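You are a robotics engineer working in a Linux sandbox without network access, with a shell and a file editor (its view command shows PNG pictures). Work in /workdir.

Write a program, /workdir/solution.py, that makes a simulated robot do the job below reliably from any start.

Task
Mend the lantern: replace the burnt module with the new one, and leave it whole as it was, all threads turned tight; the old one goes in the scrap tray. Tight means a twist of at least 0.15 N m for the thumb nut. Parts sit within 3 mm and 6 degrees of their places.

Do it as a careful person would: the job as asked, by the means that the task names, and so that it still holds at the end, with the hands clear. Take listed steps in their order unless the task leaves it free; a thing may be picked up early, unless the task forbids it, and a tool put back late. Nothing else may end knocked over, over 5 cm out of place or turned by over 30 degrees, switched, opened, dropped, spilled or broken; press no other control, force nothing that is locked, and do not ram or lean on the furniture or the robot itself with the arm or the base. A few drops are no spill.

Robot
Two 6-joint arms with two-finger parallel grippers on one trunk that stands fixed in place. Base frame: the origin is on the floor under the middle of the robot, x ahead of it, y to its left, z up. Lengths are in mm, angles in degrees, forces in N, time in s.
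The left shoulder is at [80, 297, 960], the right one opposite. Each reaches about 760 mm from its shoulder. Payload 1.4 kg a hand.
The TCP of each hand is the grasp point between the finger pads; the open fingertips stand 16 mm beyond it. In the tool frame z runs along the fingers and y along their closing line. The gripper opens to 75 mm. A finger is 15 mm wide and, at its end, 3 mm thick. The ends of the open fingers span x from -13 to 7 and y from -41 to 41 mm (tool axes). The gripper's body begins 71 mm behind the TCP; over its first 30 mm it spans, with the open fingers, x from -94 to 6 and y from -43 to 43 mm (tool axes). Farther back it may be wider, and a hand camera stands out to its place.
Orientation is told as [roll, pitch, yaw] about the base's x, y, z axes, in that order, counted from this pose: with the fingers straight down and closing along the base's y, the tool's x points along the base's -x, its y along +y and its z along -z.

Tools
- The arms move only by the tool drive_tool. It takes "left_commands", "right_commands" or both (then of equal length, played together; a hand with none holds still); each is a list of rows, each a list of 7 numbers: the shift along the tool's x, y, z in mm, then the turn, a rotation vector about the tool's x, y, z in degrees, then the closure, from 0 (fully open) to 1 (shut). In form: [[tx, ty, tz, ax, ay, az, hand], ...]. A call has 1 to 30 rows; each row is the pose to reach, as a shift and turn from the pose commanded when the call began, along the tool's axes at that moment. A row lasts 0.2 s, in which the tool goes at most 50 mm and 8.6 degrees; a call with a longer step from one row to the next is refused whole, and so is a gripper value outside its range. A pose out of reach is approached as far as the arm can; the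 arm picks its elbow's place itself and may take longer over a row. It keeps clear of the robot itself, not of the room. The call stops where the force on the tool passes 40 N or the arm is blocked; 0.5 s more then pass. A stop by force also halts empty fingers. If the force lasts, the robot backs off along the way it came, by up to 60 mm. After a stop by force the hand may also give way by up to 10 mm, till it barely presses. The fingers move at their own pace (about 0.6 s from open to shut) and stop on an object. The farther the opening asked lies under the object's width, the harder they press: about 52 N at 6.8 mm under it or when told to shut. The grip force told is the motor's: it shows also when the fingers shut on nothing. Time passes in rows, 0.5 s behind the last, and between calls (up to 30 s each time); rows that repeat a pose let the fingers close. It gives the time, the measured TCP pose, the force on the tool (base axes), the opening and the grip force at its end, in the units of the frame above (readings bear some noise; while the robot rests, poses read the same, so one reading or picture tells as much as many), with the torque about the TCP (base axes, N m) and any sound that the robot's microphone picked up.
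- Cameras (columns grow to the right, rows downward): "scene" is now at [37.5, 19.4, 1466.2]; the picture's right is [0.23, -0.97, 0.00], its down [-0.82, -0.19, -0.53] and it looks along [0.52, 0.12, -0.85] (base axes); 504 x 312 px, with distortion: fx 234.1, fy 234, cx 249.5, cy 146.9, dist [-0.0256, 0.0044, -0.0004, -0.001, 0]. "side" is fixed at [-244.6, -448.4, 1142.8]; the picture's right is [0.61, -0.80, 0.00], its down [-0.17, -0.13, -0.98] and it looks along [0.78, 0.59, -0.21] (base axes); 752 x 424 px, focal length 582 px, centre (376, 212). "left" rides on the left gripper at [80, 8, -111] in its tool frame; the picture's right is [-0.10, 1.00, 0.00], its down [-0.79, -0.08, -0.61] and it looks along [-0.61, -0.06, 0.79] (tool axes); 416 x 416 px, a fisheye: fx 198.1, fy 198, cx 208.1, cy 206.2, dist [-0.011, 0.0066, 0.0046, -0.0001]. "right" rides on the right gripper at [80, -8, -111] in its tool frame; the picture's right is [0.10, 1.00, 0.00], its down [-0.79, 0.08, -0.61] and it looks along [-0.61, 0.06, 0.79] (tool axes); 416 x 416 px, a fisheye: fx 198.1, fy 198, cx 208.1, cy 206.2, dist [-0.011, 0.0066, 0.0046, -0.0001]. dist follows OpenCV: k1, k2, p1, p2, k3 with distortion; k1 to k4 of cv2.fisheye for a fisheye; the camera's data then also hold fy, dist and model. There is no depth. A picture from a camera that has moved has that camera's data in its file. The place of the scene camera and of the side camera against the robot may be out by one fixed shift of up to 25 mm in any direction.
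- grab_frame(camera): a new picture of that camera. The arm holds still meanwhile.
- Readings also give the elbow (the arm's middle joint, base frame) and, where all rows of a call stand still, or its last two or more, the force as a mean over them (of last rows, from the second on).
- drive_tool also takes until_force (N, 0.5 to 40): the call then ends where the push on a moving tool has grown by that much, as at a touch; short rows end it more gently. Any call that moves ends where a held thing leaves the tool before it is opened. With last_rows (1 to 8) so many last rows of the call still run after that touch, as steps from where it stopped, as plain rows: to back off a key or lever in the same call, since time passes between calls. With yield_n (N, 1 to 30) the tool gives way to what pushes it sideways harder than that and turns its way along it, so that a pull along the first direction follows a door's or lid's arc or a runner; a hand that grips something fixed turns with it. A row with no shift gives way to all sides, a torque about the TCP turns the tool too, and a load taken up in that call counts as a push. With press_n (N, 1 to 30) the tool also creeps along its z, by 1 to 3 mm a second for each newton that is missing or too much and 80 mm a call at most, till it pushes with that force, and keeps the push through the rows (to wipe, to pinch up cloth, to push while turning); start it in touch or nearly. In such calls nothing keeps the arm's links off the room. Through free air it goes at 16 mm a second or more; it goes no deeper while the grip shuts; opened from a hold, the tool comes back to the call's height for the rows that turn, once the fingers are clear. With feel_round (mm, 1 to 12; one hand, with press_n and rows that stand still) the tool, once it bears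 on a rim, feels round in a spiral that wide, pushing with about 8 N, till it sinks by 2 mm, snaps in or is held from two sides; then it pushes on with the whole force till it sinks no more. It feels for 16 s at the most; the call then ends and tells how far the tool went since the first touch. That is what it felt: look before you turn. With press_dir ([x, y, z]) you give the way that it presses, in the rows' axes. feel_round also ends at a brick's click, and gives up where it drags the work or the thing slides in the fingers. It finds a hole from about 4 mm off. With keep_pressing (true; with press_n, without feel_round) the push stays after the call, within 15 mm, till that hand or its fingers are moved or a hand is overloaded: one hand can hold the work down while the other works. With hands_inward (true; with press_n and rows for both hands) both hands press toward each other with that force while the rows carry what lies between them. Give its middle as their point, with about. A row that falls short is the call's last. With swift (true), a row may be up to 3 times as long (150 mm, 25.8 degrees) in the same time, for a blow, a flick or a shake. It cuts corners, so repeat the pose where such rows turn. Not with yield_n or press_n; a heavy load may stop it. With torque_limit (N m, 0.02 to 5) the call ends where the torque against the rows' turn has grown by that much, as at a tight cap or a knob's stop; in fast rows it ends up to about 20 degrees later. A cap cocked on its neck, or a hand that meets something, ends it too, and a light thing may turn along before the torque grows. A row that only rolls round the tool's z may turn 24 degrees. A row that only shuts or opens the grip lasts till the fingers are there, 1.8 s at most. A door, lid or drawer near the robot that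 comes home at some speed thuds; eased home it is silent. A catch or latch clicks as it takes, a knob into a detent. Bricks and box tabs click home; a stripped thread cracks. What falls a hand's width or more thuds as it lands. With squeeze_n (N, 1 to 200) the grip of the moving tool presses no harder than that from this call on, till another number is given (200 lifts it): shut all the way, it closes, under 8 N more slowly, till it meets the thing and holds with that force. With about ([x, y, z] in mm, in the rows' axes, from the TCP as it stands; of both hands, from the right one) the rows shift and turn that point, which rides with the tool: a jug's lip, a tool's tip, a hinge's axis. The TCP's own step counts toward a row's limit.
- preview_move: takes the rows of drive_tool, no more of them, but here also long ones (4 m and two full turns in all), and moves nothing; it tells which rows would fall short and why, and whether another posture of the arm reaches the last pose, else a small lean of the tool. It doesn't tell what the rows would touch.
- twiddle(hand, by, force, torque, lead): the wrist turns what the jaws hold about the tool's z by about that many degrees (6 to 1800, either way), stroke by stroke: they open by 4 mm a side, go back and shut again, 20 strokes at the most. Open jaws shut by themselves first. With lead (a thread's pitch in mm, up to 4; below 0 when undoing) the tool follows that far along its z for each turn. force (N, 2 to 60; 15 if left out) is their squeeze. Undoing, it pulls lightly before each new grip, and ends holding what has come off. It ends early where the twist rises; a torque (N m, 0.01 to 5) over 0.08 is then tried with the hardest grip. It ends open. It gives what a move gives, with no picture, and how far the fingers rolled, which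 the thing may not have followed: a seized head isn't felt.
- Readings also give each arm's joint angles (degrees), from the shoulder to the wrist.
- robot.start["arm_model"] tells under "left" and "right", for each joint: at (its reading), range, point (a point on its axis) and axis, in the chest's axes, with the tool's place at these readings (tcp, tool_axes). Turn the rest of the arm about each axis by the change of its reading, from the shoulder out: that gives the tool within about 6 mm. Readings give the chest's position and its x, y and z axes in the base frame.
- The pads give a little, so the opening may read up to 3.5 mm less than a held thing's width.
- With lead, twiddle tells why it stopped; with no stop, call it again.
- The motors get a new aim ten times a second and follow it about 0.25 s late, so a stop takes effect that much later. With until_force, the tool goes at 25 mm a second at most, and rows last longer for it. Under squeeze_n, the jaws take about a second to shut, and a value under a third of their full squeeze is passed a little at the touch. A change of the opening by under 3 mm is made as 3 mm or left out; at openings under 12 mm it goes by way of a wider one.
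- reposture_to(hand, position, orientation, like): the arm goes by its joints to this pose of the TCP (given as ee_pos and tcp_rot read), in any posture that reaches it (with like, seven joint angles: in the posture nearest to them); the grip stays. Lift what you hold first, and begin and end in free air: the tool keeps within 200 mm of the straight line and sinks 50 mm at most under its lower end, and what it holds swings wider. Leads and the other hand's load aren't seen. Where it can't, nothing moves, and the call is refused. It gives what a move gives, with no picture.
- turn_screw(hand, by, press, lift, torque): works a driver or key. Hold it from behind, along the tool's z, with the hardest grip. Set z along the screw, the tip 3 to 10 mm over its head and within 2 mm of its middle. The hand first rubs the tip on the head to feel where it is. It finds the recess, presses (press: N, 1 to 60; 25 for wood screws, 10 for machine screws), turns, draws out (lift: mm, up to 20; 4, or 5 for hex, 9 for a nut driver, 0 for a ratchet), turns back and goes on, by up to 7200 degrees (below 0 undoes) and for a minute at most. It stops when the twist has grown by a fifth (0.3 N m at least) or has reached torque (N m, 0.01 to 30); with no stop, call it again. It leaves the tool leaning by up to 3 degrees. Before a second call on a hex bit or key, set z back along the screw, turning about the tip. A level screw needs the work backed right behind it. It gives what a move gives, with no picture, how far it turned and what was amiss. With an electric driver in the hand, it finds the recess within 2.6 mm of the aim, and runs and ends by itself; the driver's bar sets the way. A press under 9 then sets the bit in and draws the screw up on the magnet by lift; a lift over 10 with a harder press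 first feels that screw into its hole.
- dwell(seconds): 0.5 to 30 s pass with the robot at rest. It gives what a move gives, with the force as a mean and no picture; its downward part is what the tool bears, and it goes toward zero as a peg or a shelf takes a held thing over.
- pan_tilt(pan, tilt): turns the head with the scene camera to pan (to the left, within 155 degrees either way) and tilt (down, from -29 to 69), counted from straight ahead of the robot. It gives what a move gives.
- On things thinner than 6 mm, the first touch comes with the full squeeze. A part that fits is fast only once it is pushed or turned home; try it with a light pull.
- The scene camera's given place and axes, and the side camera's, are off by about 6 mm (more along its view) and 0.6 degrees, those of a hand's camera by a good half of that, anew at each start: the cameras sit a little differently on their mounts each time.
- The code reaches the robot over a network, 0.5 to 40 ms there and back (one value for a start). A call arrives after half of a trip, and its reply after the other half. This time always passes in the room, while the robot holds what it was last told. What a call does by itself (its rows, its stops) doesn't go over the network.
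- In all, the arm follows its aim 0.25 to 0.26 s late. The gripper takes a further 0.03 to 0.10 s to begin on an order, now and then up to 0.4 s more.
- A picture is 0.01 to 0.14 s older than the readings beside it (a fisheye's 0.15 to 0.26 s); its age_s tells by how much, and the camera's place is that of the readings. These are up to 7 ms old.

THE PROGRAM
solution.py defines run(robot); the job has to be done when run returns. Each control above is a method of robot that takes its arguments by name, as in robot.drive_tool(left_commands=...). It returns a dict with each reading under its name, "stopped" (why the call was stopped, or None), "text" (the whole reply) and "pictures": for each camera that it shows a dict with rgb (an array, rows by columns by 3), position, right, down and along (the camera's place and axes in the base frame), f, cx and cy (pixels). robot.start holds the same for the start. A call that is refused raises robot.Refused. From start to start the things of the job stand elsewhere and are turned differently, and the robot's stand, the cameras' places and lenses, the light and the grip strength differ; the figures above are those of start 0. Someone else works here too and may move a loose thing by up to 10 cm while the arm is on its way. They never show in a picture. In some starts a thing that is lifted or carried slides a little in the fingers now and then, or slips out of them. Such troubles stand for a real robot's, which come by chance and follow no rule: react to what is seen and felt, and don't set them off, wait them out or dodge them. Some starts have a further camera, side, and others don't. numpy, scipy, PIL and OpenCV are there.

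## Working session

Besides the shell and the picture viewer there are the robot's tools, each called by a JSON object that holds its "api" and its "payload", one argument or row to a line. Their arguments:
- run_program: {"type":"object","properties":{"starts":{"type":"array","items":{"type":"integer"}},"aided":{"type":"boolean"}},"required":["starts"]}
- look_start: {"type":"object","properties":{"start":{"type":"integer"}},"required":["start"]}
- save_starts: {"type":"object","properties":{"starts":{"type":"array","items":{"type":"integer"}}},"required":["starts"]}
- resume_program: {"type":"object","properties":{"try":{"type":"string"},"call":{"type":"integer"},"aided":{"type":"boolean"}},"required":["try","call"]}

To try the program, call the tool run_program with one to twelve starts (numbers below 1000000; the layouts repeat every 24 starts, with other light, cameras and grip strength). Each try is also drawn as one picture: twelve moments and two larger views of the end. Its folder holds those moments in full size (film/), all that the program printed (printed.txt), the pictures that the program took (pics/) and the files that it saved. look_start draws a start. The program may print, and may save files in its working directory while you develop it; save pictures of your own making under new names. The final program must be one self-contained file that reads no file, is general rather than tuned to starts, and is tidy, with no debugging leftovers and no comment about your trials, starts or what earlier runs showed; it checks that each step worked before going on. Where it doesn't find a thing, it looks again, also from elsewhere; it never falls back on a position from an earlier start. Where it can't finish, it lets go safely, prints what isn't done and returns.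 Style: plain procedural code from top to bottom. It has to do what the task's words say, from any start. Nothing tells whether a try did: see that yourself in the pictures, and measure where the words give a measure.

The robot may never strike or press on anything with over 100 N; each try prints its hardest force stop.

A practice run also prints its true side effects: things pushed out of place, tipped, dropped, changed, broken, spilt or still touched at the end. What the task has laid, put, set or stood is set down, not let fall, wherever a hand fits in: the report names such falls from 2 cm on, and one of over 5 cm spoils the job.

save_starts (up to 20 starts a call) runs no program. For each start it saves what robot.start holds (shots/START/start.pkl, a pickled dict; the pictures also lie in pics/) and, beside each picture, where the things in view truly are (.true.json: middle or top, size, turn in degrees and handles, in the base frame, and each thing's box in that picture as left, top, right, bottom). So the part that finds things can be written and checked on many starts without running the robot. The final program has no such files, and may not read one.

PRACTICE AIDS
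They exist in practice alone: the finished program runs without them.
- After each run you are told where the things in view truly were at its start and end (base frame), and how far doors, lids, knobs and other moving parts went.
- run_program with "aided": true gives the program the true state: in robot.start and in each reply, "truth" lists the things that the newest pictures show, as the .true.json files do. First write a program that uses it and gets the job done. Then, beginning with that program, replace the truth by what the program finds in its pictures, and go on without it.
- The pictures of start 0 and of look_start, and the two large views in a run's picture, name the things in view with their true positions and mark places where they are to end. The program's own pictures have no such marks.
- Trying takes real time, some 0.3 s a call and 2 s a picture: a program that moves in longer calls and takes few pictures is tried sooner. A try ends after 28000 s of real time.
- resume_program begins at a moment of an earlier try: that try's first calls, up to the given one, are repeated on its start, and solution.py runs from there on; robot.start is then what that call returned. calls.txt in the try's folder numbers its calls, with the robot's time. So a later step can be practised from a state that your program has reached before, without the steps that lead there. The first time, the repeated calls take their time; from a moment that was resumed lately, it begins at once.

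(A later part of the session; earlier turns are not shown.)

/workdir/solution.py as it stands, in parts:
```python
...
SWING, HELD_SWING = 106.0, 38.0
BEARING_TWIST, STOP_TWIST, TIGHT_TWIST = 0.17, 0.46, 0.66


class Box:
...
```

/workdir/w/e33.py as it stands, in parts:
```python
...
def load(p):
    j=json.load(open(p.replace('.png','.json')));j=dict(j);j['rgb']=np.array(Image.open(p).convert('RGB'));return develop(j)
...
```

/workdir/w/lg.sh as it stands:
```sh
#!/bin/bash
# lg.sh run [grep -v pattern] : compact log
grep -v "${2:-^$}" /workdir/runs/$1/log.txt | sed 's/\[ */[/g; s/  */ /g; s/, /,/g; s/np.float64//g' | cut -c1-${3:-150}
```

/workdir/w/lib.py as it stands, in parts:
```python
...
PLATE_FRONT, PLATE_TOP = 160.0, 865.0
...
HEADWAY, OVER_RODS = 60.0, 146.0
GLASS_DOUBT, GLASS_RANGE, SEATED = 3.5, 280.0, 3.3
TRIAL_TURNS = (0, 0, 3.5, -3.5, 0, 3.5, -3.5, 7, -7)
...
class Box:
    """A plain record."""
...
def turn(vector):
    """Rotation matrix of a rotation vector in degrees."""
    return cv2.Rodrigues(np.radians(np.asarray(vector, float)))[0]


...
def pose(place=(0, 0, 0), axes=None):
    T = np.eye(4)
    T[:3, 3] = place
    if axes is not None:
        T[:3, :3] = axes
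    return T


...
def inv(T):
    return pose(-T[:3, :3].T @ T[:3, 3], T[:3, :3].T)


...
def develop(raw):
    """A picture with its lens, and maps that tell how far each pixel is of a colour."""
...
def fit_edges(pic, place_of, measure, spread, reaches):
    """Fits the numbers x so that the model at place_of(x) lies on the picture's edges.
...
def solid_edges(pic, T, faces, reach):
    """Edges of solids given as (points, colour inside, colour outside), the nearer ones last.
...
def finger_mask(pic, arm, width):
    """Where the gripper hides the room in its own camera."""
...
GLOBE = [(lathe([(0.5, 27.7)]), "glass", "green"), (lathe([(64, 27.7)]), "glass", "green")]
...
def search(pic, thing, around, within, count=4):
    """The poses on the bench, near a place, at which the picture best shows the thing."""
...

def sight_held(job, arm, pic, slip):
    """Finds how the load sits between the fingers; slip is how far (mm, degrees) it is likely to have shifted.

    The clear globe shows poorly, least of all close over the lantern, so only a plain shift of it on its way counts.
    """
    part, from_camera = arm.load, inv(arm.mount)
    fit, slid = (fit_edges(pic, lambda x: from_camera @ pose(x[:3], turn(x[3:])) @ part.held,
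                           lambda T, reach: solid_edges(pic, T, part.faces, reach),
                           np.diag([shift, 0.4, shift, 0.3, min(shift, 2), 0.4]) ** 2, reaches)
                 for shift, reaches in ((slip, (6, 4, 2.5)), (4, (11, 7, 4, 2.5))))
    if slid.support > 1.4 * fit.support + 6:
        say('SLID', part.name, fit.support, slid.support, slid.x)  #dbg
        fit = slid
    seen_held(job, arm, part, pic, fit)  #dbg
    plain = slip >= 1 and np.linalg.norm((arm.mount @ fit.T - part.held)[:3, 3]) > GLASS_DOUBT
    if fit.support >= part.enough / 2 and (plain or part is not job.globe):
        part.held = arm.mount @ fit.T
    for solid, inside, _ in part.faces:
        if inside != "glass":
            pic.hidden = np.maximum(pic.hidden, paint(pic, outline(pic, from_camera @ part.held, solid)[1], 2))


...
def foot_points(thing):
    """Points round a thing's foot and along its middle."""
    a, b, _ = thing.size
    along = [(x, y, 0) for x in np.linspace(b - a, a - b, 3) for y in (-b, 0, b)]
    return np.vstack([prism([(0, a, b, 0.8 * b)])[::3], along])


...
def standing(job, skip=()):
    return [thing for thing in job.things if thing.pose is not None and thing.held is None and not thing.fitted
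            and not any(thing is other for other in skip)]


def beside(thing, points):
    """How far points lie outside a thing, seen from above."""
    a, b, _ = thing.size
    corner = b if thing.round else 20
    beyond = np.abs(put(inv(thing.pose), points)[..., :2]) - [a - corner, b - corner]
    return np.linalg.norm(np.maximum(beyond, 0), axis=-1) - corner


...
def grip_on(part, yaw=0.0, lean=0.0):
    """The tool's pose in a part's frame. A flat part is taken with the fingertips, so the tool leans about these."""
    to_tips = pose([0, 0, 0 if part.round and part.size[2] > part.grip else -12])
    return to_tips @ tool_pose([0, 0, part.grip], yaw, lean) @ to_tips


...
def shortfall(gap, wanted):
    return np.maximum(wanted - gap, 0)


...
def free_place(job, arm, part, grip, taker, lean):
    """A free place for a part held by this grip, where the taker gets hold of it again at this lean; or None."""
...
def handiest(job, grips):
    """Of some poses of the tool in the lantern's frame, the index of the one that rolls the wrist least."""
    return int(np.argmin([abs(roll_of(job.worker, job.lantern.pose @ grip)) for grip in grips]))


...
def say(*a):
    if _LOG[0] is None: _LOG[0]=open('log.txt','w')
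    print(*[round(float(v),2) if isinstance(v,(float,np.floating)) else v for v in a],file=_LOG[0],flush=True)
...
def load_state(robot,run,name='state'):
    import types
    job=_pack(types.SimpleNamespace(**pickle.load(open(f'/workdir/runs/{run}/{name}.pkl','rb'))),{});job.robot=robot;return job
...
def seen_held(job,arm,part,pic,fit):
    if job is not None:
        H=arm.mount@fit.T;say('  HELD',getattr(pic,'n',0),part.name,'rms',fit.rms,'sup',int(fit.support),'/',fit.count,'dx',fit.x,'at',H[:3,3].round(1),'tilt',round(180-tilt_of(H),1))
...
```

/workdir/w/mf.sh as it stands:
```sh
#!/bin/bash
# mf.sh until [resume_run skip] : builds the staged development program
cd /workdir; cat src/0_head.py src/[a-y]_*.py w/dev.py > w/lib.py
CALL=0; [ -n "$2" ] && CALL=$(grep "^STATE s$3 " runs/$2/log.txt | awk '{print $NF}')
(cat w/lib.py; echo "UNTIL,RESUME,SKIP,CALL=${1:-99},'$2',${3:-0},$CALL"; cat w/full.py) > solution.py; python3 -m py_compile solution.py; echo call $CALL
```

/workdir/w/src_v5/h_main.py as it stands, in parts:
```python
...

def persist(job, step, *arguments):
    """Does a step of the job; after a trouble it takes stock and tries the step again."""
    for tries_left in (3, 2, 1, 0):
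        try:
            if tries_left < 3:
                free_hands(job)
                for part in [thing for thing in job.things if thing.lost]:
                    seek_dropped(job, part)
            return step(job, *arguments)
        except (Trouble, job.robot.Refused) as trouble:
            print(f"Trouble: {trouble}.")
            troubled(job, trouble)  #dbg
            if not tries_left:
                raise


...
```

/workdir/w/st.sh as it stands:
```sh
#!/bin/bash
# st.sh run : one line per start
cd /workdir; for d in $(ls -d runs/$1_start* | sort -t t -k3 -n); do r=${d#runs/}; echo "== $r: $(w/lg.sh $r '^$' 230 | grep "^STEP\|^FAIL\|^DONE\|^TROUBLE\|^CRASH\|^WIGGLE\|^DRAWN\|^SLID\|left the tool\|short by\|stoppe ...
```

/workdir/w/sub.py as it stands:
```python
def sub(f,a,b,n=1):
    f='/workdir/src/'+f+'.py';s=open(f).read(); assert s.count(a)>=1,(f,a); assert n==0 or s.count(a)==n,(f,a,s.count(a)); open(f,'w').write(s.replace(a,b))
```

```bash
cd /workdir; w/st.sh 076; w/lg.sh 076_start100 '^$' 200 | sed -n '/^STEP 11/,/^STEP 12/p' | cut -c1-230 | sed 's/dq.*->/->/; s/ F \[[^ ]* [^ ]*//' | head -90
```

```text
== 076_start100: 11:<306 ["left hand out of reach,approached as far as the arm can: row 1 (row > <312 ["left hand out of reach,approached as far as the arm can: row 1 (row > <316 ["left hand out of reach,approached as far as the arm can: row 4 (row > <TROUBLE Refused('it found no way there; nothing moved') [('refit',1409),('fetch',1286),('stand_handy',1276),('pick_up',1229),('grasp',1203),('travel',862),('follow',320),('steer',314),('send',268),('command_anew',276),('call',67),> <318 ['left hand out of reach,approached as far as the arm can: row 5 (row > <323 ["right hand out of reach,approached as far as the arm can: row 1 (row> <TROUBLE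 Trouble('the arm was stopped on its way') [('refit',1409),('fetch',1286),('stand_handy',1276),('pick_up',1229),('grasp',1203),('travel',865)]> <327 ["right hand out of reach,approached as far as the arm can: row 2 (row> <TROUBLE Trouble('the arm was stopped on its way') [('refit',1409),('fetch',1286),('stand_handy',1276),('pick_up',1229),('grasp',1203),('travel',865)]> <336 ["left hand out of reach,approached as far as the arm can: row 1 (row > [slid globe]w[slid globe]w186 12:27 13:97 14:96 15:100 16:125 17:<DONE 1124.3 []> 
STEP 11 refit ['globe'] t 463.9
 GRIP globe left 0.0 (array([0.,0.,54.]),-180,0)
 . 263 t 469.1 23 l [256.2 41.9 856.6] -86.7 o 75.0 0.1 
 SEE 264 globe rms 0.0 sup 0 / 125 -> [257.2 43.4] 93.2
 SEARCH globe [(0.33,array([221.,-19.]),0.08)]
 SEE 264 globe rms 0.41 sup 24 / 100 -> [218.4 -16.9] 91.0
 . 265 t 476.0 30 l [225.1 478.3 1015.1] 45.5 o 75.0 0.0 
 . 266 t 476.9 2 l [212.8 484.6 1020.3] 49.7 o 75.0 0.1 
 SEARCH globe []
 SEARCH globe [(0.23,array([440.,497.]),0.16)]
 . 271 t 482.2 10 l [439.3 496.6 875. ] 27.2 o 75.0 0.1 
 SEARCH globe []
 . 273 t 484.9 10 l [214. 483.1 1021. ] 50.2 o 75.0 0.1 
 SEARCH globe [(0.23,array([554.,197.]),0.1)]
 . 276 t 490.8 17 l [539. 196.8 874.2] -12.2 o 75.0 0.1 
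 SEARCH globe []
 . 278 t 493.7 11 l [392.9 458. 959.1] 24.8 o 75.0 0.1 
 SEARCH globe []
 . 280 t 496.3 9 l [419.5 201.1 959.3] -14.9 o 75.0 0.0 
 SEARCH globe [(0.27,array([202.,-36.]),0.07)]
 . 282 t 499.9 13 l [212.8 485.4 1021.7] 49.6 o 75.0 0.0 
 . 283 t 505.8 27 r [181.6 -73.3 944.3] 62.7 o 75.0 0.1 
 SEARCH globe [(0.57,array([225.,-47.]),0.07)]
 SEE 284 globe rms 0.19 sup 35 / 86 -> [222.2 -50. ] 179.2
 GRIP globe left 0.0 (array([0.,0.,54.]),-180,0)
 . 285 t 509.8 16 r [213.4 -483.7 1020.9] -50.9 o 75.0 0.0 
 . 286 t 515.1 24 l [219.2 -50.8 855.4] -0.3 o 75.0 0.1 
 SEE 287 globe rms 0.69 sup 12 / 123 -> [227.6 -48.9] -180.0
 SEARCH globe [(0.42,array([201.,-42.]),0.09)]
 SEE 287 globe rms 0.23 sup 48 / 133 -> [199.1 -42.2] -178.1
 GRIP globe left 0.0 None
 GRIP globe left 4 (array([0.,0.,54.]),20,45)
 . 288 t 521.1 25 l [198.3 -40.6 854.8] -160.0 o 75.0 0.1 
 SEE 289 globe rms 0.13 sup 47 / 133 -> [200.3 -39.7] -183.2
 . 290 t 523.1 7 l [201.9 -40. 827.7] -159.9 o 75.0 0.0 
 SEE 291 globe rms 0.22 sup 39 / 131 -> [200.6 -40.6] -180.0
 . 292 t 525.4 8 l [200.2 -40.9 794.4] -160.0 o 75.0 0.0 
 SEE 293 globe rms 0.27 sup 13 / 132 -> [200.3 -41. ] -185.0
 . 294 t 526.7 3 l [200.2 -40.9 794.3] -160.1 o 75.0 0.1 
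 . 295 t 527.9 3 l [200.5 -39.7 830.7] -160.1 o 75.0 0.1 
 GRIP globe left 4 (array([0.,0.,54.]),20,45)
 . 296 t 528.8 2 l [199.8 -40. 856.4] -160.0 o 75.0 0.0 
 SEE 297 globe rms 0.16 sup 46 / 131 -> [200.8 -40.2] -180.5
 . 298 t 530.9 7 l [201.1 -39.7 828.3] -160.1 o 75.0 0.0 
 SEE 299 globe rms 0.34 sup 36 / 135 -> [200.8 -39.3] -178.9
 . 300 t 533.1 8 l [200.7 -39.4 794. ] -160.0 o 75.0 0.0 
 SEE 301 globe rms 0.2 sup 18 / 132 -> [200.7 -39.7] -181.2
 . 302 t 534.4 3 l [200.7 -39.3 794. ] -160.0 o 75.0 0.1 
 . 303 t 535.5 3 l [200.3 -38.9 830.5] -160.0 o 75.0 0.0 
 GRIP globe left 4 None
 GRIP globe left 4 (array([0.,0.,54.]),40,50)
 . 304 t 538.0 8 l [199.9 -37.8 852.7] -140.0 o 75.0 0.0 
 SEE 305 globe rms 0.18 sup 47 / 132 -> [201.4 -40.2] -180.6
 . 306 t 538.8 7 l [199.3 -40.1 845.1] -139.1 o 75.0 0.0 ["left hand out of reach,approached as far as the arm can: row 1 (row 1: the arm would meet the robot's bo
 . 307 t 539.6 0 l [199.8 -39.8 845.5] -139.0 o 75.0 0.0 
 . 308 t 540.7 3 l [199.8 -39.9 845.4] -139.0 o 75.0 0.0 
 . 309 t 541.6 2 l [200. -39.9 845.4] -139.0 o 75.0 0.1 
 GRIP globe left 4 (array([0.,0.,54.]),40,50)
 . 310 t 543.8 8 l [201.3 -39.5 854.8] -139.9 o 75.0 0.1 
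 SEE 311 globe rms 0.14 sup 47 / 131 -> [200.8 -40.1] -179.7
 . 312 t 544.7 7 l [199.2 -41.3 840.7] -139.5 o 75.0 0.1 ["left hand out of reach,approached as far as the arm can: row 1 (row 1: the arm would meet the robot's bod
 . 313 t 545.4 0 l [199.6 -41.3 841. ] -139.6 o 75.0 0.0 
 . 314 t 546.5 3 l [199.6 -41.3 841. ] -139.6 o 75.0 0.0 
 . 315 t 547.5 2 l [200. -41. 840.8] -139.5 o 75.0 0.2 
 GRIP globe left 4 None
 GRIP globe left -4 (array([0.,0.,54.]),140,0)
 . 316 t 549.0 18 l [197.8 -41.5 863.6] -129.6 o 75.0 0.1 ["left hand out of reach,approached as far as the arm can: row 4 (row 4: the arm would meet the robot's bo
TROUBLE Refused('it found no way there; nothing moved') [('refit',1409),('fetch',1286),('stand_handy',1276),('pick_up',1229),('grasp',1203),('travel',862),('follow',320),('steer',314),('send',268),('c
 NOW n base 380,144,804 -104 t0 f740; module 380,144,812 76 t0 f792; lector 379,143,811 -105 t0 f803; globe 211,-39,772 -87 t0 f740; n hood 370,362,756 -23 t0 f740; mb nut 331,284,747 25 t0 f740; mb n
 . 317 t 550.1 3 l [197.8 -41.5 863.6] -129.6 o 75.0 0.1 
 . 318 t 551.7 15 l [199.5 -34. 876.8] -157.8 o 75.0 0.1 ['left hand out of reach,approached as far as the arm can: row 5 (row 5: joint 6 at its end (1 is at the sho
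 . 319 t 552.4 0 l [199.4 -34.1 876.9] -157.8 o 75.0 0.1 
 GRIP globe left 0.0 None
 GRIP globe right 4 (array([0.,0.,54.]),-20,40)
 . 320 t 559.1 30 l [287.3 428.5 993.3] 12.3 o 75.0 0.1 
 . 321 t 561.0 7 l [214.3 484.1 1018.6] 50.0 o 75.0 0.0 
 . 322 t 567.6 30 r [216.6 -52.4 859.3] 153.1 o 75.0 0.1 
 . 323 t 568.4 2 r [207.9 -46.2 856.2] 156.8 o 75.0 0.0 ["right hand out of reach,approached as far as the arm can: row 1 (row 1: the arm would meet the robot's 
 . 324 t 569.1 0 r [208.2 -46.1 856.3] 156.7 o 75.0 0.0 
TROUBLE Trouble('the arm was stopped on its way') [('refit',1409),('fetch',1286),('stand_handy',1276),('pick_up',1229),('grasp',1203),('travel',865)]
 NOW n base 380,144,804 -104 t0 f740; module 380,144,812 76 t0 f792; lector 379,143,811 -105 t0 f803; globe 211,-39,772 -87 t0 f740; n hood 370,362,756 -23 t0 f740; mb nut 331,284,747 25 t0 f740; mb n
 . 325 t 570.2 3 r [208.1 -46.1 856.3] 156.7 o 75.0 0.2 
 . 326 t 571.6 4 r [209. -46.6 909.2] 156.7 o 75.0 0.0 
 GRIP globe left 0.0 None
 GRIP globe right 4 (array([0.,0.,54.]),-20,40)
 . 327 t 572.6 3 r [203.2 -42.3 866.2] 159.3 o 75.0 0.0 ["right hand out of reach,approached as far as the arm can: row 2 (row 2: the arm would meet the robot's body
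 . 328 t 573.4 0 r [203.5 -42.5 866.3] 159.1 o 75.0 0.1 
TROUBLE Trouble('the arm was stopped on its way') [('refit',1409),('fetch',1286),('stand_handy',1276),('pick_up',1229),('grasp',1203),('travel',865)]
 NOW n base 380,144,804 -104 t0 f740; module 380,144,812 76 t0 f792; lector 379,143,811 -105 t0 f803; globe 211,-39,772 -87 t0 f740; n hood 370,362,756 -23 t0 f740; mb nut 331,284,747 25 t0 f740; mb n
 . 329 t 574.5 3 r [203.4 -42.5 866.3] 159.1 o 75.0 0.2 
```

```bash
cd /workdir; w/lg.sh 076_start100 '^$' 200 | sed -n '/^ \. 329 /,/^STEP 12/p' | cut -c1-170 | sed 's/dq.*->/->/; s/ F \[[^ ]* [^ ]*//; s/dx \[[^]]*\]//' | grep -v "SEE.*lantern" | head -80
```

```text
 . 329 t 574.5 3 r [203.4 -42.5 866.3] 159.1 o 75.0 0.2 
 . 330 t 575.9 4 r [204. -42.9 909.6] 159.1 o 75.0 0.0 
 GRIP globe left 0.0 None
 GRIP globe left -4 (array([0.,0.,54.]),140,0)
 . 331 t 582.6 30 r [212.9 -483.7 1018.3] -50.2 o 75.0 0.0 
 . 332 t 587.8 23 l [200.2 -40.6 854.4] -39.8 o 75.0 0.1 
 SEE 333 globe rms 0.33 sup 37 / 125 -> [199.5 -38.8] -180.1
 . 334 t 589.8 7 l [199. -38.6 827.4] -40.0 o 75.0 0.1 
 SEE 335 globe rms 0.31 sup 47 / 141 -> [198.5 -38.9] -179.6
 . 336 t 590.7 8 l [198.3 -41.7 822.1] -39.2 o 75.0 0.1 ["left hand out of reach,approached as far as the arm can: row 1 (row 1: the a
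 . 337 t 591.5 0 l [198.5 -42.1 822.5] -39.3 o 75.0 0.0 
 . 338 t 592.6 3 l [198.6 -42.1 822.4] -39.3 o 75.0 0.0 
 . 339 t 593.5 2 l [197.6 -40.1 828.7] -39.3 o 75.0 0.1 
 GRIP globe left -4 (array([0.,0.,54.]),160,0)
 . 340 t 594.9 4 l [196.9 -37.2 852.8] -20.1 o 75.0 0.1 
 SEE 341 globe rms 0.26 sup 45 / 126 -> [198.1 -38.9] 179.7
 . 342 t 597.0 7 l [199. -38.4 827.3] -20.0 o 75.0 0.1 
 SEE 343 globe rms 0.25 sup 54 / 141 -> [198.5 -39.8] 179.9
 . 344 t 599.2 8 l [197.7 -40.7 795.1] -20.1 o 75.0 0.0 
 SEE 345 globe rms 0.3 sup 57 / 163 -> [197.9 -40.1] 179.1
 . 346 t 601.2 3 l [197.9 -40.5 793.6] -20.3 o 56.1 32.5 
 . 347 t 602.8 5 l [197.5 -39.3 803.1] -20.4 o 56.1 32.3 
 . 348 t 603.7 2 l [196.8 -37.9 811.7] -20.4 o 56.1 32.5 
 HELD 349 globe rms 0.46 sup 45 / 160  at [-2.4 -0.3 55.4] tilt 0.6
 . 350 t 607.4 14 l [278.9 40.1 805.6] -84.9 o 56.1 32.7 
 . 351 t 608.9 5 l [279.9 39.8 792.3] -85.0 o 55.9 32.1 
 . 352 t 610.2 3 l [279.6 39.9 791.1] -85.0 o 75.0 0.1 
 . 353 t 611.6 4 l [278.9 41.3 843.6] -85.2 o 75.0 0.1 
 SEE 354 globe rms 0.27 sup 47 / 131 -> [279. 41.8] 115.0
 GRIP globe left 0.0 (array([0.,0.,54.]),-180,0)
 . 355 t 613.0 4 l [278.9 41.9 854.3] -64.9 o 75.0 0.1 
 SEE 356 globe rms 0.23 sup 57 / 126 -> [279.2 42.7] 115.2
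 . 357 t 615.1 7 l [279.6 42.3 827.4] -64.9 o 75.0 0.1 
 SEE 358 globe rms 0.25 sup 66 / 140 -> [278.9 42.3] 115.2
 . 359 t 617.4 8 l [278. 41.6 794.5] -65.0 o 75.0 0.1 
 SEE 360 globe rms 0.26 sup 77 / 161 -> [277.7 42.2] 115.4
 . 361 t 618.9 3 l [277.5 42.4 794.1] -65.2 o 55.8 32.3 
 . 362 t 620.4 5 l [276.7 43.1 804.1] -65.3 o 55.8 32.0 
 . 363 t 621.4 2 l [275.9 43.8 812.9] -65.3 o 55.8 31.8 
 HELD 364 globe rms 0.23 sup 67 / 162  at [-1.4 0.1 54.1] tilt 0.7
 . 365 t 624.5 12 l [371.2 138.6 939.1] -104.6 o 55.8 32.5 
 HELD 366 globe rms 0.32 sup 62 / 163  at [-0.2 0.1 53.6] tilt 0.2
 PART in L [-8.34 -3.02 145.01] yaw 1.0 tilt [0.28 0.39]
 NOW globe 380,135,918 170 t1 f886;
 . 367 t 626.2 5 l [371. 144.5 892.3] -105.6 o 55.8 31.9 
 HELD 368 globe rms 0.57 sup 32 / 160  at [-6. 0.2 55.6] tilt 3.8
 PART in L [-4.98 0.23 96.18] yaw -0.27 tilt [3.5 0. ]
 NOW globe 380,144,872 169 t1 f840;
 . 369 t 628.4 7 l [371.1 145.2 874.5] -105.4 o 55.8 32.1 
 HELD 370 globe rms 0.63 sup 25 / 162  at [-6.3 0.2 55.5] tilt 4.0
 PART in L [0.19 0.44 78.69] yaw -0.04 tilt [-0.01 -0.11]
 NOW globe 380,147,855 169 t4 f821;
 . 371 t 631.0 9 l [372.4 144.8 865.9] -105.3 o 55.8 32.0 
SLID globe 17.93 32.07 [1.52 0.04 -1.5 -0.03 2.84 -0.01]
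 HELD 372 globe rms 0.24 sup 32 / 163  at [-1.7 0.2 54.4] tilt 1.0
 PART in L [-0.29 -0.73 70.2 ] yaw -0.07 tilt [0.26 0.02]
 NOW globe 382,146,846 169 t4 f812;
 . 373 t 633.3 8 l [371.7 144.1 845.6] -105.2 o 55.8 32.0 
 HELD 374 globe rms 1.09 sup 16 / 162  at [-5.2 0.9 55.9] tilt 3.5
 PART in L [-0.97 0.79 50.19] yaw 0.06 tilt [0.02 -0.19]
 NOW globe 380,146,826 169 t4 f792;
WIGGLE
 . 375 t 637.6 18 l [373.8 141.5 846.2] -105.5 o 55.8 31.6 
 HELD 376 globe rms 1.11 sup 10 / 162  at [-5.3 1.7 55.9] tilt 3.6
 PART in L [-3.24 -3.21 50.08] yaw -0.03 tilt [0.42 0.61]
 NOW globe 383,143,825 169 t3 f791;
 . 377 t 640.4 10 l [370.9 147.7 866.3] -105.3 o 55.8 31.6 
SLID globe 16.45 29.81 [7.15 0.38 -14.56 0.08 0.64 -0.01]
 HELD 378 globe rms 0.5 sup 29 / 170  at [1.8 0.5 41.1] tilt 3.1
 PART in L [2.19 1.02 70.31] yaw -0.23 tilt [0.22 0.29]
 NOW globe 380,149,846 169 t3 f812;
 . 379 t 642.7 8 l [370.5 145.8 845.4] -105.2 o 55.8 32.2 
 HELD 380 globe rms 0.96 sup 13 / 162  at [-5.5 0.5 55.8] tilt 3.7
 PART in L [-0.13 1.65 50.01] yaw 0.13 tilt [0.23 0.21]
 NOW globe 379,147,825 169 t3 f792;
WIGGLE
 . 381 t 647.0 18 l [371.6 142.6 840.3] -105.4 o 55.8 31.9 
 HELD 382 globe rms 1.22 sup 8 / 162  at [-5.6 1.6 55.8] tilt 3.8
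 PART in L [-3.25 0.3 43.86] yaw -0.14 tilt [0.39 -0.3 ]
 NOW globe 380,143,819 169 t2 f786;
```

```bash
cd /workdir; w/mf.sh 99 >/dev/null; cp w/final_v5.py solution.py; cat > w/e47.py <<'E'
import sys,glob,re,pickle,numpy as np
sys.path.insert(0,'w')
from lib import *
import lib
lib.say=lambda *a:None
for f in sorted(sum([glob.glob('runs/%s*/log.txt'%r) for r in sys.argv[1:]],[])):
    t=open(f).read()
    m=re.search(r'^STEP 11.*?(?=^STEP 12|\Z)',t,re.S|re.M)
    if not m: continue
    out=[];held=None
    for l in m.group(0).splitlines():
        if 'GRIP globe' in l: held=None;out=[] if len(out)<3 else out
        if 'HELD' in l and 'globe' in l and len(out)<6:
            n=int(l.split()[1])
            try: d=pickle.load(open(f[:-7]+'k/%03d.pkl'%n,'rb'))
            except Exception as e: break
            if held is None: held=[v[1] for k,v in d['things'].items() if k.startswith('globe')][0]
            arm=Box(**d['arm']);pic=develop(d['raw']);pic.hidden=finger_mask(pic,arm,d['width']);fc=inv(arm.mount)
            fit,slid=(fit_edges(pic, lambda x: fc @ pose(x[:3], turn(x[3:])) @ held,
                           lambda T, reach: solid_edges(pic, T, GLOBE, reach),
                           np.diag([shift, 0.4, shift, 0.3, min(shift, 2), 0.4]) ** 2, reaches)
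                 for shift, reaches in ((0.3, (6, 4, 2.5)), (4, (11, 7, 4, 2.5))))
            s=(arm.mount@slid.T-held)[:3,3]
            acc='*' if slid.support>1.4*fit.support+6 and slid.support>=17.5 else ' '
            out.append(f'{fit.support:2.0f}/{slid.support:2.0f}{acc}{s[0]:4.1f},{s[2]:4.1f}')
    if out: print(f[5:-8].ljust(13),' | '.join(out))
E
python3 w/e47.py 076 075 068 071 048 047 2>&1 | tail -50
```

```text
047_start40   85/85 -0.8, 0.3 | 42/44  2.6,-1.7 | 37/42  2.4,-1.6 | 29/30  6.8,-4.7 | 26/17 12.4,-4.9 | 25/26 -8.3, 8.3
047_start45   86/86 -0.3, 0.1 | 59/58  0.5,-0.4 | 48/52  1.4,-0.9 | 44/44  1.7,-1.0 | 46/46 -0.6, 0.1 | 38/39 -1.5, 0.6
047_start47   71/70 -0.6, 0.4 | 30/36  2.3, 2.3 | 20/21 -3.6,-2.0 | 18/19 -0.6,-6.9 | 20/23  6.0, 2.4 | 20/21 -1.3, 0.5
047_start65   77/77 -0.4, 0.4 | 71/72  0.3,-0.0 | 70/72  1.6,-0.6 | 60/64 -3.0, 2.0 | 70/70  0.4, 0.1 | 64/64 -0.6, 0.2
047_start66   60/60 -0.3,-0.3 | 73/74 -0.3, 0.2 | 67/70 -2.1, 1.1 | 65/67 -2.3, 1.3 | 75/58  9.4,-5.7 | 63/55 -4.5, 2.4
047_start70   80/79 -0.4, 0.3 | 43/44  0.9,-3.7 | 43/48 -4.3, 2.2 | 47/43 -4.8, 2.5 | 47/44  6.9,-4.1 | 40/38 -8.8, 4.1
047_start71   43/43 -0.6, 0.2 | 31/32  1.3, 4.2 | 23/26  2.2,-2.9 | 20/22 -0.7,-0.0 | 24/28  4.0, 5.5 | 19/18 -4.9, 3.1
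047_start89   77/79 -0.6, 0.4 | 46/43  1.0,-0.1 | 37/43  2.4,-1.3 | 31/33  2.4,-1.2 | 30/14 -3.7,17.2 | 23/27 -1.5, 0.7
047_start90   63/63 -0.2,-0.2 | 73/73 -0.1, 0.1 | 64/69  0.8,-0.4 | 68/73 -2.5, 1.6 | 64/72 -2.0, 1.1 | 60/53 -2.1, 1.1
047_start94   58/62 -1.4, 0.0 | 45/47  0.2,-4.1 | 50/49  0.1,-1.1 | 54/62 -3.3, 1.5 | 58/64 -1.8, 0.8 | 45/46 -9.7, 4.2
048_start100  81/82 -0.4, 0.2 | 50/50  0.3,-0.2 | 39/43 -6.0, 2.3 | 34/31 -10.7, 3.6 | 30/25 11.7,-6.9 | 26/29 -7.1, 2.8
048_start101  81/80 -0.7, 0.3 | 50/49 -0.7,-0.4 | 43/39 -8.6, 3.7 | 36/35 -0.1,-0.3 | 37/32  8.5,-4.8 | 29/28 -2.5, 1.2
048_start102  83/83 -0.3, 0.1 | 43/42  0.6,-1.5 | 43/53  2.7,-1.3 | 36/32 -9.4, 2.6 | 36/26 12.4,-6.9 | 33/33 -1.1, 0.5
048_start103  85/84 -0.6, 0.1 | 37/45  0.2,-2.5 | 36/48  2.7,-3.3 | 28/31 -8.8, 2.1 | 26/20 12.4,-7.3 | 19/21 -3.6, 1.3
048_start104  75/75 -0.2, 0.0 | 40/38  2.0,-0.9 | 31/32 -3.2, 1.0 | 27/28 -2.7, 1.3 | 23/18  9.1,-1.3 | 22/15 -4.7, 4.6
048_start106  70/68 -1.0, 0.5 | 42/39  1.6,-0.5 | 38/33 -9.3, 3.9 | 33/27 -15.2, 4.8 | 28/25 13.2,-7.6 | 26/23 -1.4,-0.2
048_start65   65/68 -2.1,-0.5 | 69/70  0.1,-0.2 | 66/69  1.7,-1.1 | 58/63 -2.9, 1.4 | 61/62 -0.0,-0.3 | 61/62  0.2,-0.5
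048_start95   68/69 -0.8, 0.1 | 60/59 -0.4, 0.0 | 62/70  1.8,-1.1 | 55/65 -3.2, 1.7 | 59/52 10.2,-6.3 | 55/46 -7.6, 3.9
048_start96   79/80 -0.4, 0.1 | 40/41  0.9,-2.4 | 22/22 -13.5, 6.0 |  4/21* 4.7,-2.0 |  2/19* 6.9,-1.2 |  7/11  3.7, 4.0
048_start97   61/61 -0.7, 0.1 | 52/52 -0.1, 0.3 | 40/49  2.5,-1.2 | 29/26 -8.2, 2.8 | 26/23 11.0,-5.6 | 21/14 -9.4, 3.6
048_start98   66/66 -1.4, 0.1 | 44/44 -0.0,-0.2 | 48/53  1.7,-1.6 | 27/27 -10.3, 2.6 | 32/24  9.9,-5.7 | 22/27 -2.7, 0.0
048_start99   81/80 -0.6,-0.1 | 72/73  0.1,-0.4 | 64/72  1.0,-1.0 | 59/63 -3.3, 1.5 | 68/59  7.7,-5.1 | 54/51 -8.2, 3.9
068_start100  78/77 -0.7, 0.4 | 53/52  0.5, 0.0 | 50/47 -8.8, 4.8 | 33/33 -10.8, 4.5 | 28/23 12.9,-7.1 | 16/20 -6.6, 3.4
068_start106  74/73 -0.5, 0.3 | 36/36  0.7,-0.9 | 36/34 -7.4, 2.4 | 21/25 -8.6,-0.8 | 21/20  5.4, 8.3 | 25/25 -1.1, 0.3
068_start245  79/81 -0.4, 0.3 | 40/40  0.8, 0.1 | 25/25 -6.6, 2.7 | 26/26 -6.2, 2.8 | 26/19  9.4,-2.9 | 14/13 -9.4, 5.4
068_start284  88/88 -0.9, 0.4 | 38/39  0.8,-8.6 | 34/37  1.9,-2.1 | 23/23 -1.3,-1.0 | 19/20 11.5,-2.5 | 15/16 -3.0, 1.8
068_start47   69/69 -1.5, 0.6 | 30/37  2.2, 1.2 | 29/29  3.3,-6.7 | 21/24 -4.9,-4.4 | 21/31  5.7, 4.6 | 23/28 -2.0, 0.9
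068_start61   74/76 -0.9, 0.3 | 54/54 -2.6, 0.7 | 50/56 -4.6, 2.2 | 46/45 -5.8, 2.6 | 46/38 11.6,-6.7 | 36/35 -3.0, 1.1
071_start300  64/64 -0.9,-0.0 | 43/48  1.8,-1.3 | 35/29 -6.1, 1.4 | 24/28 -9.8, 1.2 | 28/29 -0.6, 0.1 | 20/20 -2.2, 1.7
075_start106  76/75 -1.6, 0.3 | 29/38 -4.6,-0.8 | 10/32*-1.7,-2.4 |  6/34*-3.5,-1.8 |  2/10 11.9,-8.8 |  4/10  5.0,-4.6
075_start300  82/82 -0.7, 0.1 | 42/45  2.7,-2.6 | 36/46  2.6,-1.8 | 26/32 -11.2, 3.4 | 25/21 15.0,-7.0 | 22/18 -1.7, 1.2
075_start45   68/67 -0.4,-0.3 | 54/54  0.3,-0.7 | 56/57 -3.4, 1.4 | 53/57 -2.5, 1.3 | 63/62  0.3,-0.3 | 50/50 -4.0, 1.8
075_start46   49/53 -1.6, 0.1 | 65/65 -1.0,-0.1 | 52/50 -0.6,-0.1 | 47/49 -2.2, 0.7 | 42/40  2.1,-1.6 | 45/45 -2.1, 0.5
075_start47   64/74 -2.5, 1.2 | 31/31  7.5, 4.0 | 23/23  0.6,-0.8 | 22/23  0.9,-4.7 | 21/29  6.7, 3.5 | 23/27 -2.2, 0.1
075_start65   64/64 -1.1, 0.1 | 66/64 -0.9, 0.0 | 72/73  0.7,-0.6 | 59/64 -4.5, 2.1 | 65/67 -2.0, 0.9 | 67/66 -1.4, 0.3
075_start70   55/67 -2.5,-0.2 | 50/43 -0.7,-3.1 | 48/46 -7.6, 2.4 | 47/46 -7.7, 2.6 | 42/31 12.1,-8.2 | 33/35 -5.7, 1.4
076_start100  67/68 -0.8, 0.0 | 63/61  0.4,-0.5 | 39/37 -7.8, 3.7 | 33/32  0.8,-9.4 | 32/30 -1.0, 0.5 | 26/24 -2.2, 2.0
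```

```bash
cd /workdir/w; cat > ed.py <<'E'
from sub import sub
sub('0_head','GLASS_DOUBT, GLASS_RANGE, SEATED = 3.5, 280.0, 3.3','GLASS_RANGE, SEATED = 280.0, 3.3')
s=open('/workdir/src/d_see.py').read()
a=s.index('def sight_held');b=s.index('    for solid, inside, _ in part.faces:\n        if inside != "glass"')
s=s[:a]+'''def sight_held(job, arm, pic, slip):
    """Finds how the load sits between the fingers; slip is how far (mm, degrees) it is likely to have shifted.

    The clear globe shows too faintly for a small shift to be told.
    """
    part, from_camera, clear = arm.load, inv(arm.mount), arm.load is job.globe
    stayed, slid = (fit_edges(pic, lambda x: from_camera @ pose(x[:3], turn(x[3:])) @ part.held,
                              lambda T, reach: solid_edges(pic, T, part.faces, reach),
                              np.diag([shift, 0.4, shift, 0.3, min(shift, 2), 0.4]) ** 2, reaches)
                    for shift, reaches in ((0.3 if clear else slip, (6, 4, 2.5)), (4, (11, 7, 4, 2.5))))
    fit = slid if slid.support > 1.4 * stayed.support + 6 else stayed
    if fit is slid: say('SLID', part.name, stayed.support, slid.support, slid.x)  #dbg
    seen_held(job, arm, part, pic, fit)  #dbg
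    if fit.support >= part.enough / 2 and (fit is slid or not clear):
        part.held = arm.mount @ fit.T
'''+s[b:]
open('/workdir/src/d_see.py','w').write(s)
E
python3 ed.py; cd ..; cat > w/e48.py <<'E'
import sys,glob,pickle,numpy as np
sys.path.insert(0,'w')
from lib import *
import lib
lib.say=lambda *a:None
for d in sorted(sum([glob.glob('runs/%s_start*'%r) for r in sys.argv[1:]],[])):
    try: job=load_state(None,d[5:],'s2')
    except Exception as e: continue
    out=[]
    for part in (*job.nuts,job.hood,job.globe,job.reflector):
        grips=[grip_on(part,y) for y in (0,180)];g=grips[handiest(job,grips)]
        part.fitted=False
        T=free_place(job,job.worker,part,g,job.worker,0)
        part.pose=T
        out.append('%4d,%4d'%tuple(T[:2,3]) if T is not None else '  None   ')
    gaps=[min(beside(o,foot_points(t)@t.pose[:3,:3].T+t.pose[:3,3]).min() for o in standing(job,[t])) for t in (*job.nuts,job.hood,job.globe,job.reflector) if t.pose is not None]
    print(d[5:].ljust(13),'L %4d,%4d'%tuple(job.lantern.pose[:2,3]),' |'.join(out),' gap %d'%min(gaps))
E
w/mf.sh 99 >/dev/null; python3 w/e48.py 075 048 > /tmp/a.txt; cd w; cat > ed.py <<'E'
from sub import sub
sub('e_plan','''+ 4 * shortfall(gap, 50) + 8 * shortfall(clear, 30) + 6 * shortfall(room, 45)
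''','''+ 4 * shortfall(gap, 50) + 8 * shortfall(clear, 30) + 6 * shortfall(room, 45)
                + 1.5 * shortfall(cells[:, 0], PLATE_FRONT + 160)
''')
E
python3 ed.py; cd ..; w/mf.sh 99 >/dev/null; cp w/final_v5.py solution.py; python3 w/e48.py 075 048 > /tmp/b.txt; paste -d'\n' /tmp/a.txt /tmp/b.txt
```

```text
Traceback (most recent call last):
  File "/workdir/w/e48.py", line 13, in <module>
    T=free_place(job,job.worker,part,g,job.worker,0)
  File "/workdir/w/lib.py", line 962, in free_place
    and best_grip(job, taker, part, T, fitting_grips(part, lean), 4) is not None):
                                       ~~~~~~~~~~~~~^^^^^^^^^^^^
  File "/workdir/w/lib.py", line 905, in fitting_grips
    return [grip_on(part, yaw, lean) for yaw in range(0, 360, part.step)]
                                                              ^^^^^^^^^
AttributeError: 'Box' object has no attribute 'step'
Traceback (most recent call last):
  File "/workdir/w/e48.py", line 13, in <module>
    T=free_place(job,job.worker,part,g,job.worker,0)
  File "/workdir/w/lib.py", line 963, in free_place
    and best_grip(job, taker, part, T, fitting_grips(part, lean), 4) is not None):
                                       ~~~~~~~~~~~~~^^^^^^^^^^^^
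  File "/workdir/w/lib.py", line 905, in fitting_grips
    return [grip_on(part, yaw, lean) for yaw in range(0, 360, part.step)]
                                                              ^^^^^^^^^
AttributeError: 'Box' object has no attribute 'step'
```

```bash
cd /workdir; python3 - <<'E'
s=open('w/e48.py').read()
s=s.replace("    out=[]\n","    out=[]\n    for t in job.things: t.step=getattr(t,'step',180 if t.name in('hood','globe','reflector') else 20)\n    job.tried=[]\n")
s=s.replace("from lib import *\nimport lib","import importlib;lib=importlib.import_module(sys.argv.pop(1));globals().update(vars(lib))")
open('w/e48.py','w').write(s)
E
grep -v "1.5 \* shortfall(cells" w/lib.py > w/lib0.py; (python3 w/e48.py lib0 075 048 > /tmp/a.txt &  python3 w/e48.py lib 075 048 > /tmp/b.txt; wait); paste -d'\n' /tmp/a.txt /tmp/b.txt
```

```text
048_start100  L  360, 139  360, 280 | 240, 120 | 460, 260 | 300, 360 | 400, 380  gap 47
048_start100  L  360, 139  360, 280 | 440, 260 | 440, 380 | 300, 360 | 480, 180  gap 51
048_start101  L  399, 161  420, 300 | 380,  20 | 500, 340 | 380, 380 | 460,  60  gap 38
048_start101  L  399, 161  420, 300 | 380,  20 | 500, 340 | 380, 380 | 460,  60  gap 38
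048_start102  L  336, 117  340, 260 | 280, -20 | 440,  40 | 420, 340 | 300, 340  gap 50
048_start102  L  336, 117  340, 260 | 300, -20 | 440,  40 | 420, 340 | 460, 180  gap 42
048_start103  L  380, 181  400, 320 | 360,  40 | 500, 280 | 360, 400 | 440,  60  gap 46
048_start103  L  380, 181  400, 320 | 360,  40 | 500, 280 | 360, 400 | 440,  60  gap 46
048_start104  L  318, 100  340, 240 | 420, 200 | 280, -60 | 420, 300 | 300, 320  gap 50
048_start104  L  318, 100  340, 240 | 420, 200 | 320, -60 | 420, 300 | 400,  20  gap 48
048_start106  L  384, 182  360, 320 | 460, 300 | 380,  20 | 420, 400 | 480, 100  gap 49
048_start106  L  384, 182  360, 320 | 460, 300 | 380,  20 | 420, 400 | 480, 100  gap 49
048_start65   L  361, 220  420, 340 | 340, 360 | 500, 220 | 360,   0 | 400, 420  gap 46
048_start65   L  361, 220  420, 340 | 340, 360 | 500, 220 | 360,   0 | 400, 420  gap 46
048_start95   L  360, -56  260,-160 | 460,-140 | 300,-420 | 300,-200 | 260,-100  gap 14
048_start95   L  360, -56  460,-140 | 300,-160 | 320,-440 | 300,-220 | 260,-100  gap 18
048_start96   L  381, 177  360,  40 | 440, 300 | 360, 380 | 500, 220 | 460, 380  gap 38
048_start96   L  381, 177  360,  40 | 440, 300 | 360, 380 | 500, 220 | 460, 380  gap 38
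048_start97   L  360, 142  300,  20 | 360, 280 | 480, 260 | 300, 360 | 380,   0  gap 46
048_start97   L  360, 142  360, 280 | 440, 260 | 320,   0 | 420, 360 | 500, 200  gap 40
048_start98   L  380, 181  380, 320 | 460, 300 | 300, 360 | 280,  80 | 440, 380  gap 44
048_start98   L  380, 181  380, 320 | 460, 300 | 300, 360 | 280,  80 | 440, 380  gap 44
048_start99   L  401, 300  380, 440 | 300, 380 | 480, 180 | 300, 480 | 380,  80  gap 46
048_start99   L  401, 300  380, 440 | 420, 160 | 280, 400 | 500, 220 | 380,  80  gap 46
075_start100  L  358, 137  420, 260 | 340, 280 | 400, 380 | 260,  40 | 480, 200  gap 36
075_start100  L  358, 137  420, 260 | 340, 280 | 400, 380 | 260,  40 | 480, 200  gap 36
075_start106  L  382, 180  400, 320 | 360,  40 | 520, 300 | 360, 400 | 440,  60  gap 46
075_start106  L  382, 180  400, 320 | 360,  40 | 520, 300 | 360, 400 | 440,  60  gap 46
075_start300  L  382, 177  360,  40 | 380, 320 | 480, 320 | 440,  60 | 360, 420  gap 41
075_start300  L  382, 177  360,  40 | 380, 320 | 480, 320 | 440,  60 | 360, 420  gap 41
075_start45   L  403, 234  280, 180 | 320, 360 | 520, 320 | 440,  80 | 400, 380  gap 45
075_start45   L  403, 234  320, 360 | 460, 360 | 280, 200 | 440,  80 | 520, 300  gap 48
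075_start46   L  379, 240  320, 380 | 260, 160 | 360, 500 | 260,  60 | 480, 340  gap 42
075_start46   L  379, 240  320, 380 | 320, 460 | 260, 160 | 400, 520 | 480, 340  gap 37
075_start47   L  359, -56  260,-160 | 460,-140 | 300,-420 | 300,-200 | 260,-100  gap 14
075_start47   L  359, -56  460,-140 | 300,-160 | 320,-420 | 300,-220 | 260,-100  gap 16
075_start65   L  402, 262  340, 380 | 440, 400 | 520, 220 | 360,  20 | 340, 140  gap 40
075_start65   L  402, 262  340, 380 | 440, 400 | 520, 220 | 360,  20 | 340, 140  gap 40
075_start70   L  379, 241  320, 380 | 260, 160 | 360, 500 | 260,  60 | 480, 340  gap 42
075_start70   L  379, 241  320, 380 | 320, 460 | 260, 160 | 400, 520 | 480, 340  gap 38
```

```bash
cd /workdir/w; cat > ed.py <<'E'
from sub import sub
sub('h_main' if 'def persist' in open('/workdir/src/h_main.py').read() else 'g_nuts','''    for tries_left in (3, 2, 1, 0):
        try:
            if tries_left < 3:
''','''    for attempt in range(ATTEMPTS):
        try:
            if attempt:
''')
sub('h_main','''            if not tries_left:
''','''            if attempt == ATTEMPTS - 1:
''')
sub('0_head','''BEARING_TWIST, STOP_TWIST, TIGHT_TWIST = 0.17, 0.46, 0.66
''','''BEARING_TWIST, STOP_TWIST, TIGHT_TWIST = 0.17, 0.46, 0.66
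ATTEMPTS = 5
''')
E
python3 ed.py; cd ..; w/final.sh; python3 w/lint.py; cp solution.py w/final_v6.py; rm -rf w/src_v6; cp -r src w/src_v6; diff w/final_v5.py w/final_v6.py
```

```text
1763 solution.py
unused ['run'] dups []
undefined ['np', 'Rotation', 'cv2', 'chain', 'misses', 'fit_from', 'trouble']
attrs []
long []
dbg []
56c56
< GLASS_DOUBT, SEATED = 3.2, 3.3
---
> GLASS_RANGE, SEATED = 280.0, 3.3
59a60
> ATTEMPTS = 5
274c275
<     arm.command = forward(arm, joints(job, arm))
---
>     reached = forward(arm, joints(job, arm))
277a279
>     arm.command = reached
517,521c519,527
<     """Edges of solids given as (points, colour inside, colour outside), the nearer ones last."""
<     cover, found = pic.hidden, []
<     for solid, inside, outside in reversed(faces):
<         rim, pixels, normals = outline(pic, T, solid)
<         shown = sample(cover, pixels) < 0.5
---
>     """Edges of solids given as (points, colour inside, colour outside), the nearer ones last.
> 
>     A solid hides the edges behind it, and an edge in front of it cannot show against the green bench.
>     """
>     outlines, found = [outline(pic, T, solid) for solid, _, _ in faces], []
>     masks = [paint(pic, pixels, 2) * (inside != "glass") for (_, pixels, _), (_, inside, _) in zip(outlines, faces)]
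>     for i, ((rim, pixels, normals), (_, inside, outside)) in enumerate(zip(outlines, faces)):
>         covers = [pic.hidden] + masks[i + 1:] + (masks[:i] if outside == "green" else [])
>         shown = np.max([sample(cover, pixels) for cover in covers], 0) < 0.5
526d531
<             cover = np.maximum(cover, paint(pic, pixels, 2))
701c706,707
<     if fit.support < thing.enough * (0.5 if arm.load else 1):
---
>     faint = arm.load or (thing is job.globe and np.linalg.norm(fit.T[:3, 3]) > GLASS_RANGE)
>     if fit.support < thing.enough * (0.5 if faint else 1):
712,720c718,728
<     """Finds how the load sits between the fingers; slip is how far (mm, degrees) it is likely to have shifted."""
<     part, from_camera = arm.load, inv(arm.mount)
<     fit, slid = (fit_edges(pic, lambda x: from_camera @ pose(x[:3], turn(x[3:])) @ part.held,
<                            lambda T, reach: solid_edges(pic, T, part.faces, reach),
<                            np.diag([shift, 0.4, shift, 0.3, min(shift, 2), 0.4]) ** 2, reaches)
<                  for shift, reaches in ((slip, (6, 4, 2.5)), (4, (11, 7, 4, 2.5))))
<     if slid.support > 1.4 * fit.support + 6:
<         fit = slid
<     if fit.support >= part.enough / 2 and (part is not job.globe or np.linalg.norm(fit.x[:3]) > GLASS_DOUBT):
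---
>     """Finds how the load sits between the fingers; slip is how far (mm, degrees) it is likely to have shifted.
> 
>     The clear globe shows too faintly for a small shift to be told.
>     """
>     part, from_camera, clear = arm.load, inv(arm.mount), arm.load is job.globe
>     stayed, slid = (fit_edges(pic, lambda x: from_camera @ pose(x[:3], turn(x[3:])) @ part.held,
>                               lambda T, reach: solid_edges(pic, T, part.faces, reach),
>                               np.diag([shift, 0.4, shift, 0.3, min(shift, 2), 0.4]) ** 2, reaches)
>                     for shift, reaches in ((0.3 if clear else slip, (6, 4, 2.5)), (4, (11, 7, 4, 2.5))))
>     fit = slid if slid.support > 1.4 * stayed.support + 6 else stayed
>     if fit.support >= part.enough / 2 and (fit is slid or not clear):
936a945
>                 + 1.5 * shortfall(cells[:, 0], PLATE_FRONT + 160)
1031d1039
<         rest(job, other_arm(job, arm))
1032a1041
>             rest(job, other_arm(job, arm))
1328c1337
<     radius = min(dip * (0.1 * (dip > 3) if keyed else 0.3 * (dip > 1)), 1.5)
---
>     radius = min(0.1 * dip, 1.5) * (dip > 3) if keyed else 0.65 * np.sqrt(max(dip - 1, 0))
1699c1708
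<     for tries_left in (3, 2, 1, 0):
---
>     for attempt in range(ATTEMPTS):
1701c1710
<             if tries_left < 3:
---
>             if attempt:
1708c1717
<             if not tries_left:
---
>             if attempt == ATTEMPTS - 1:
```

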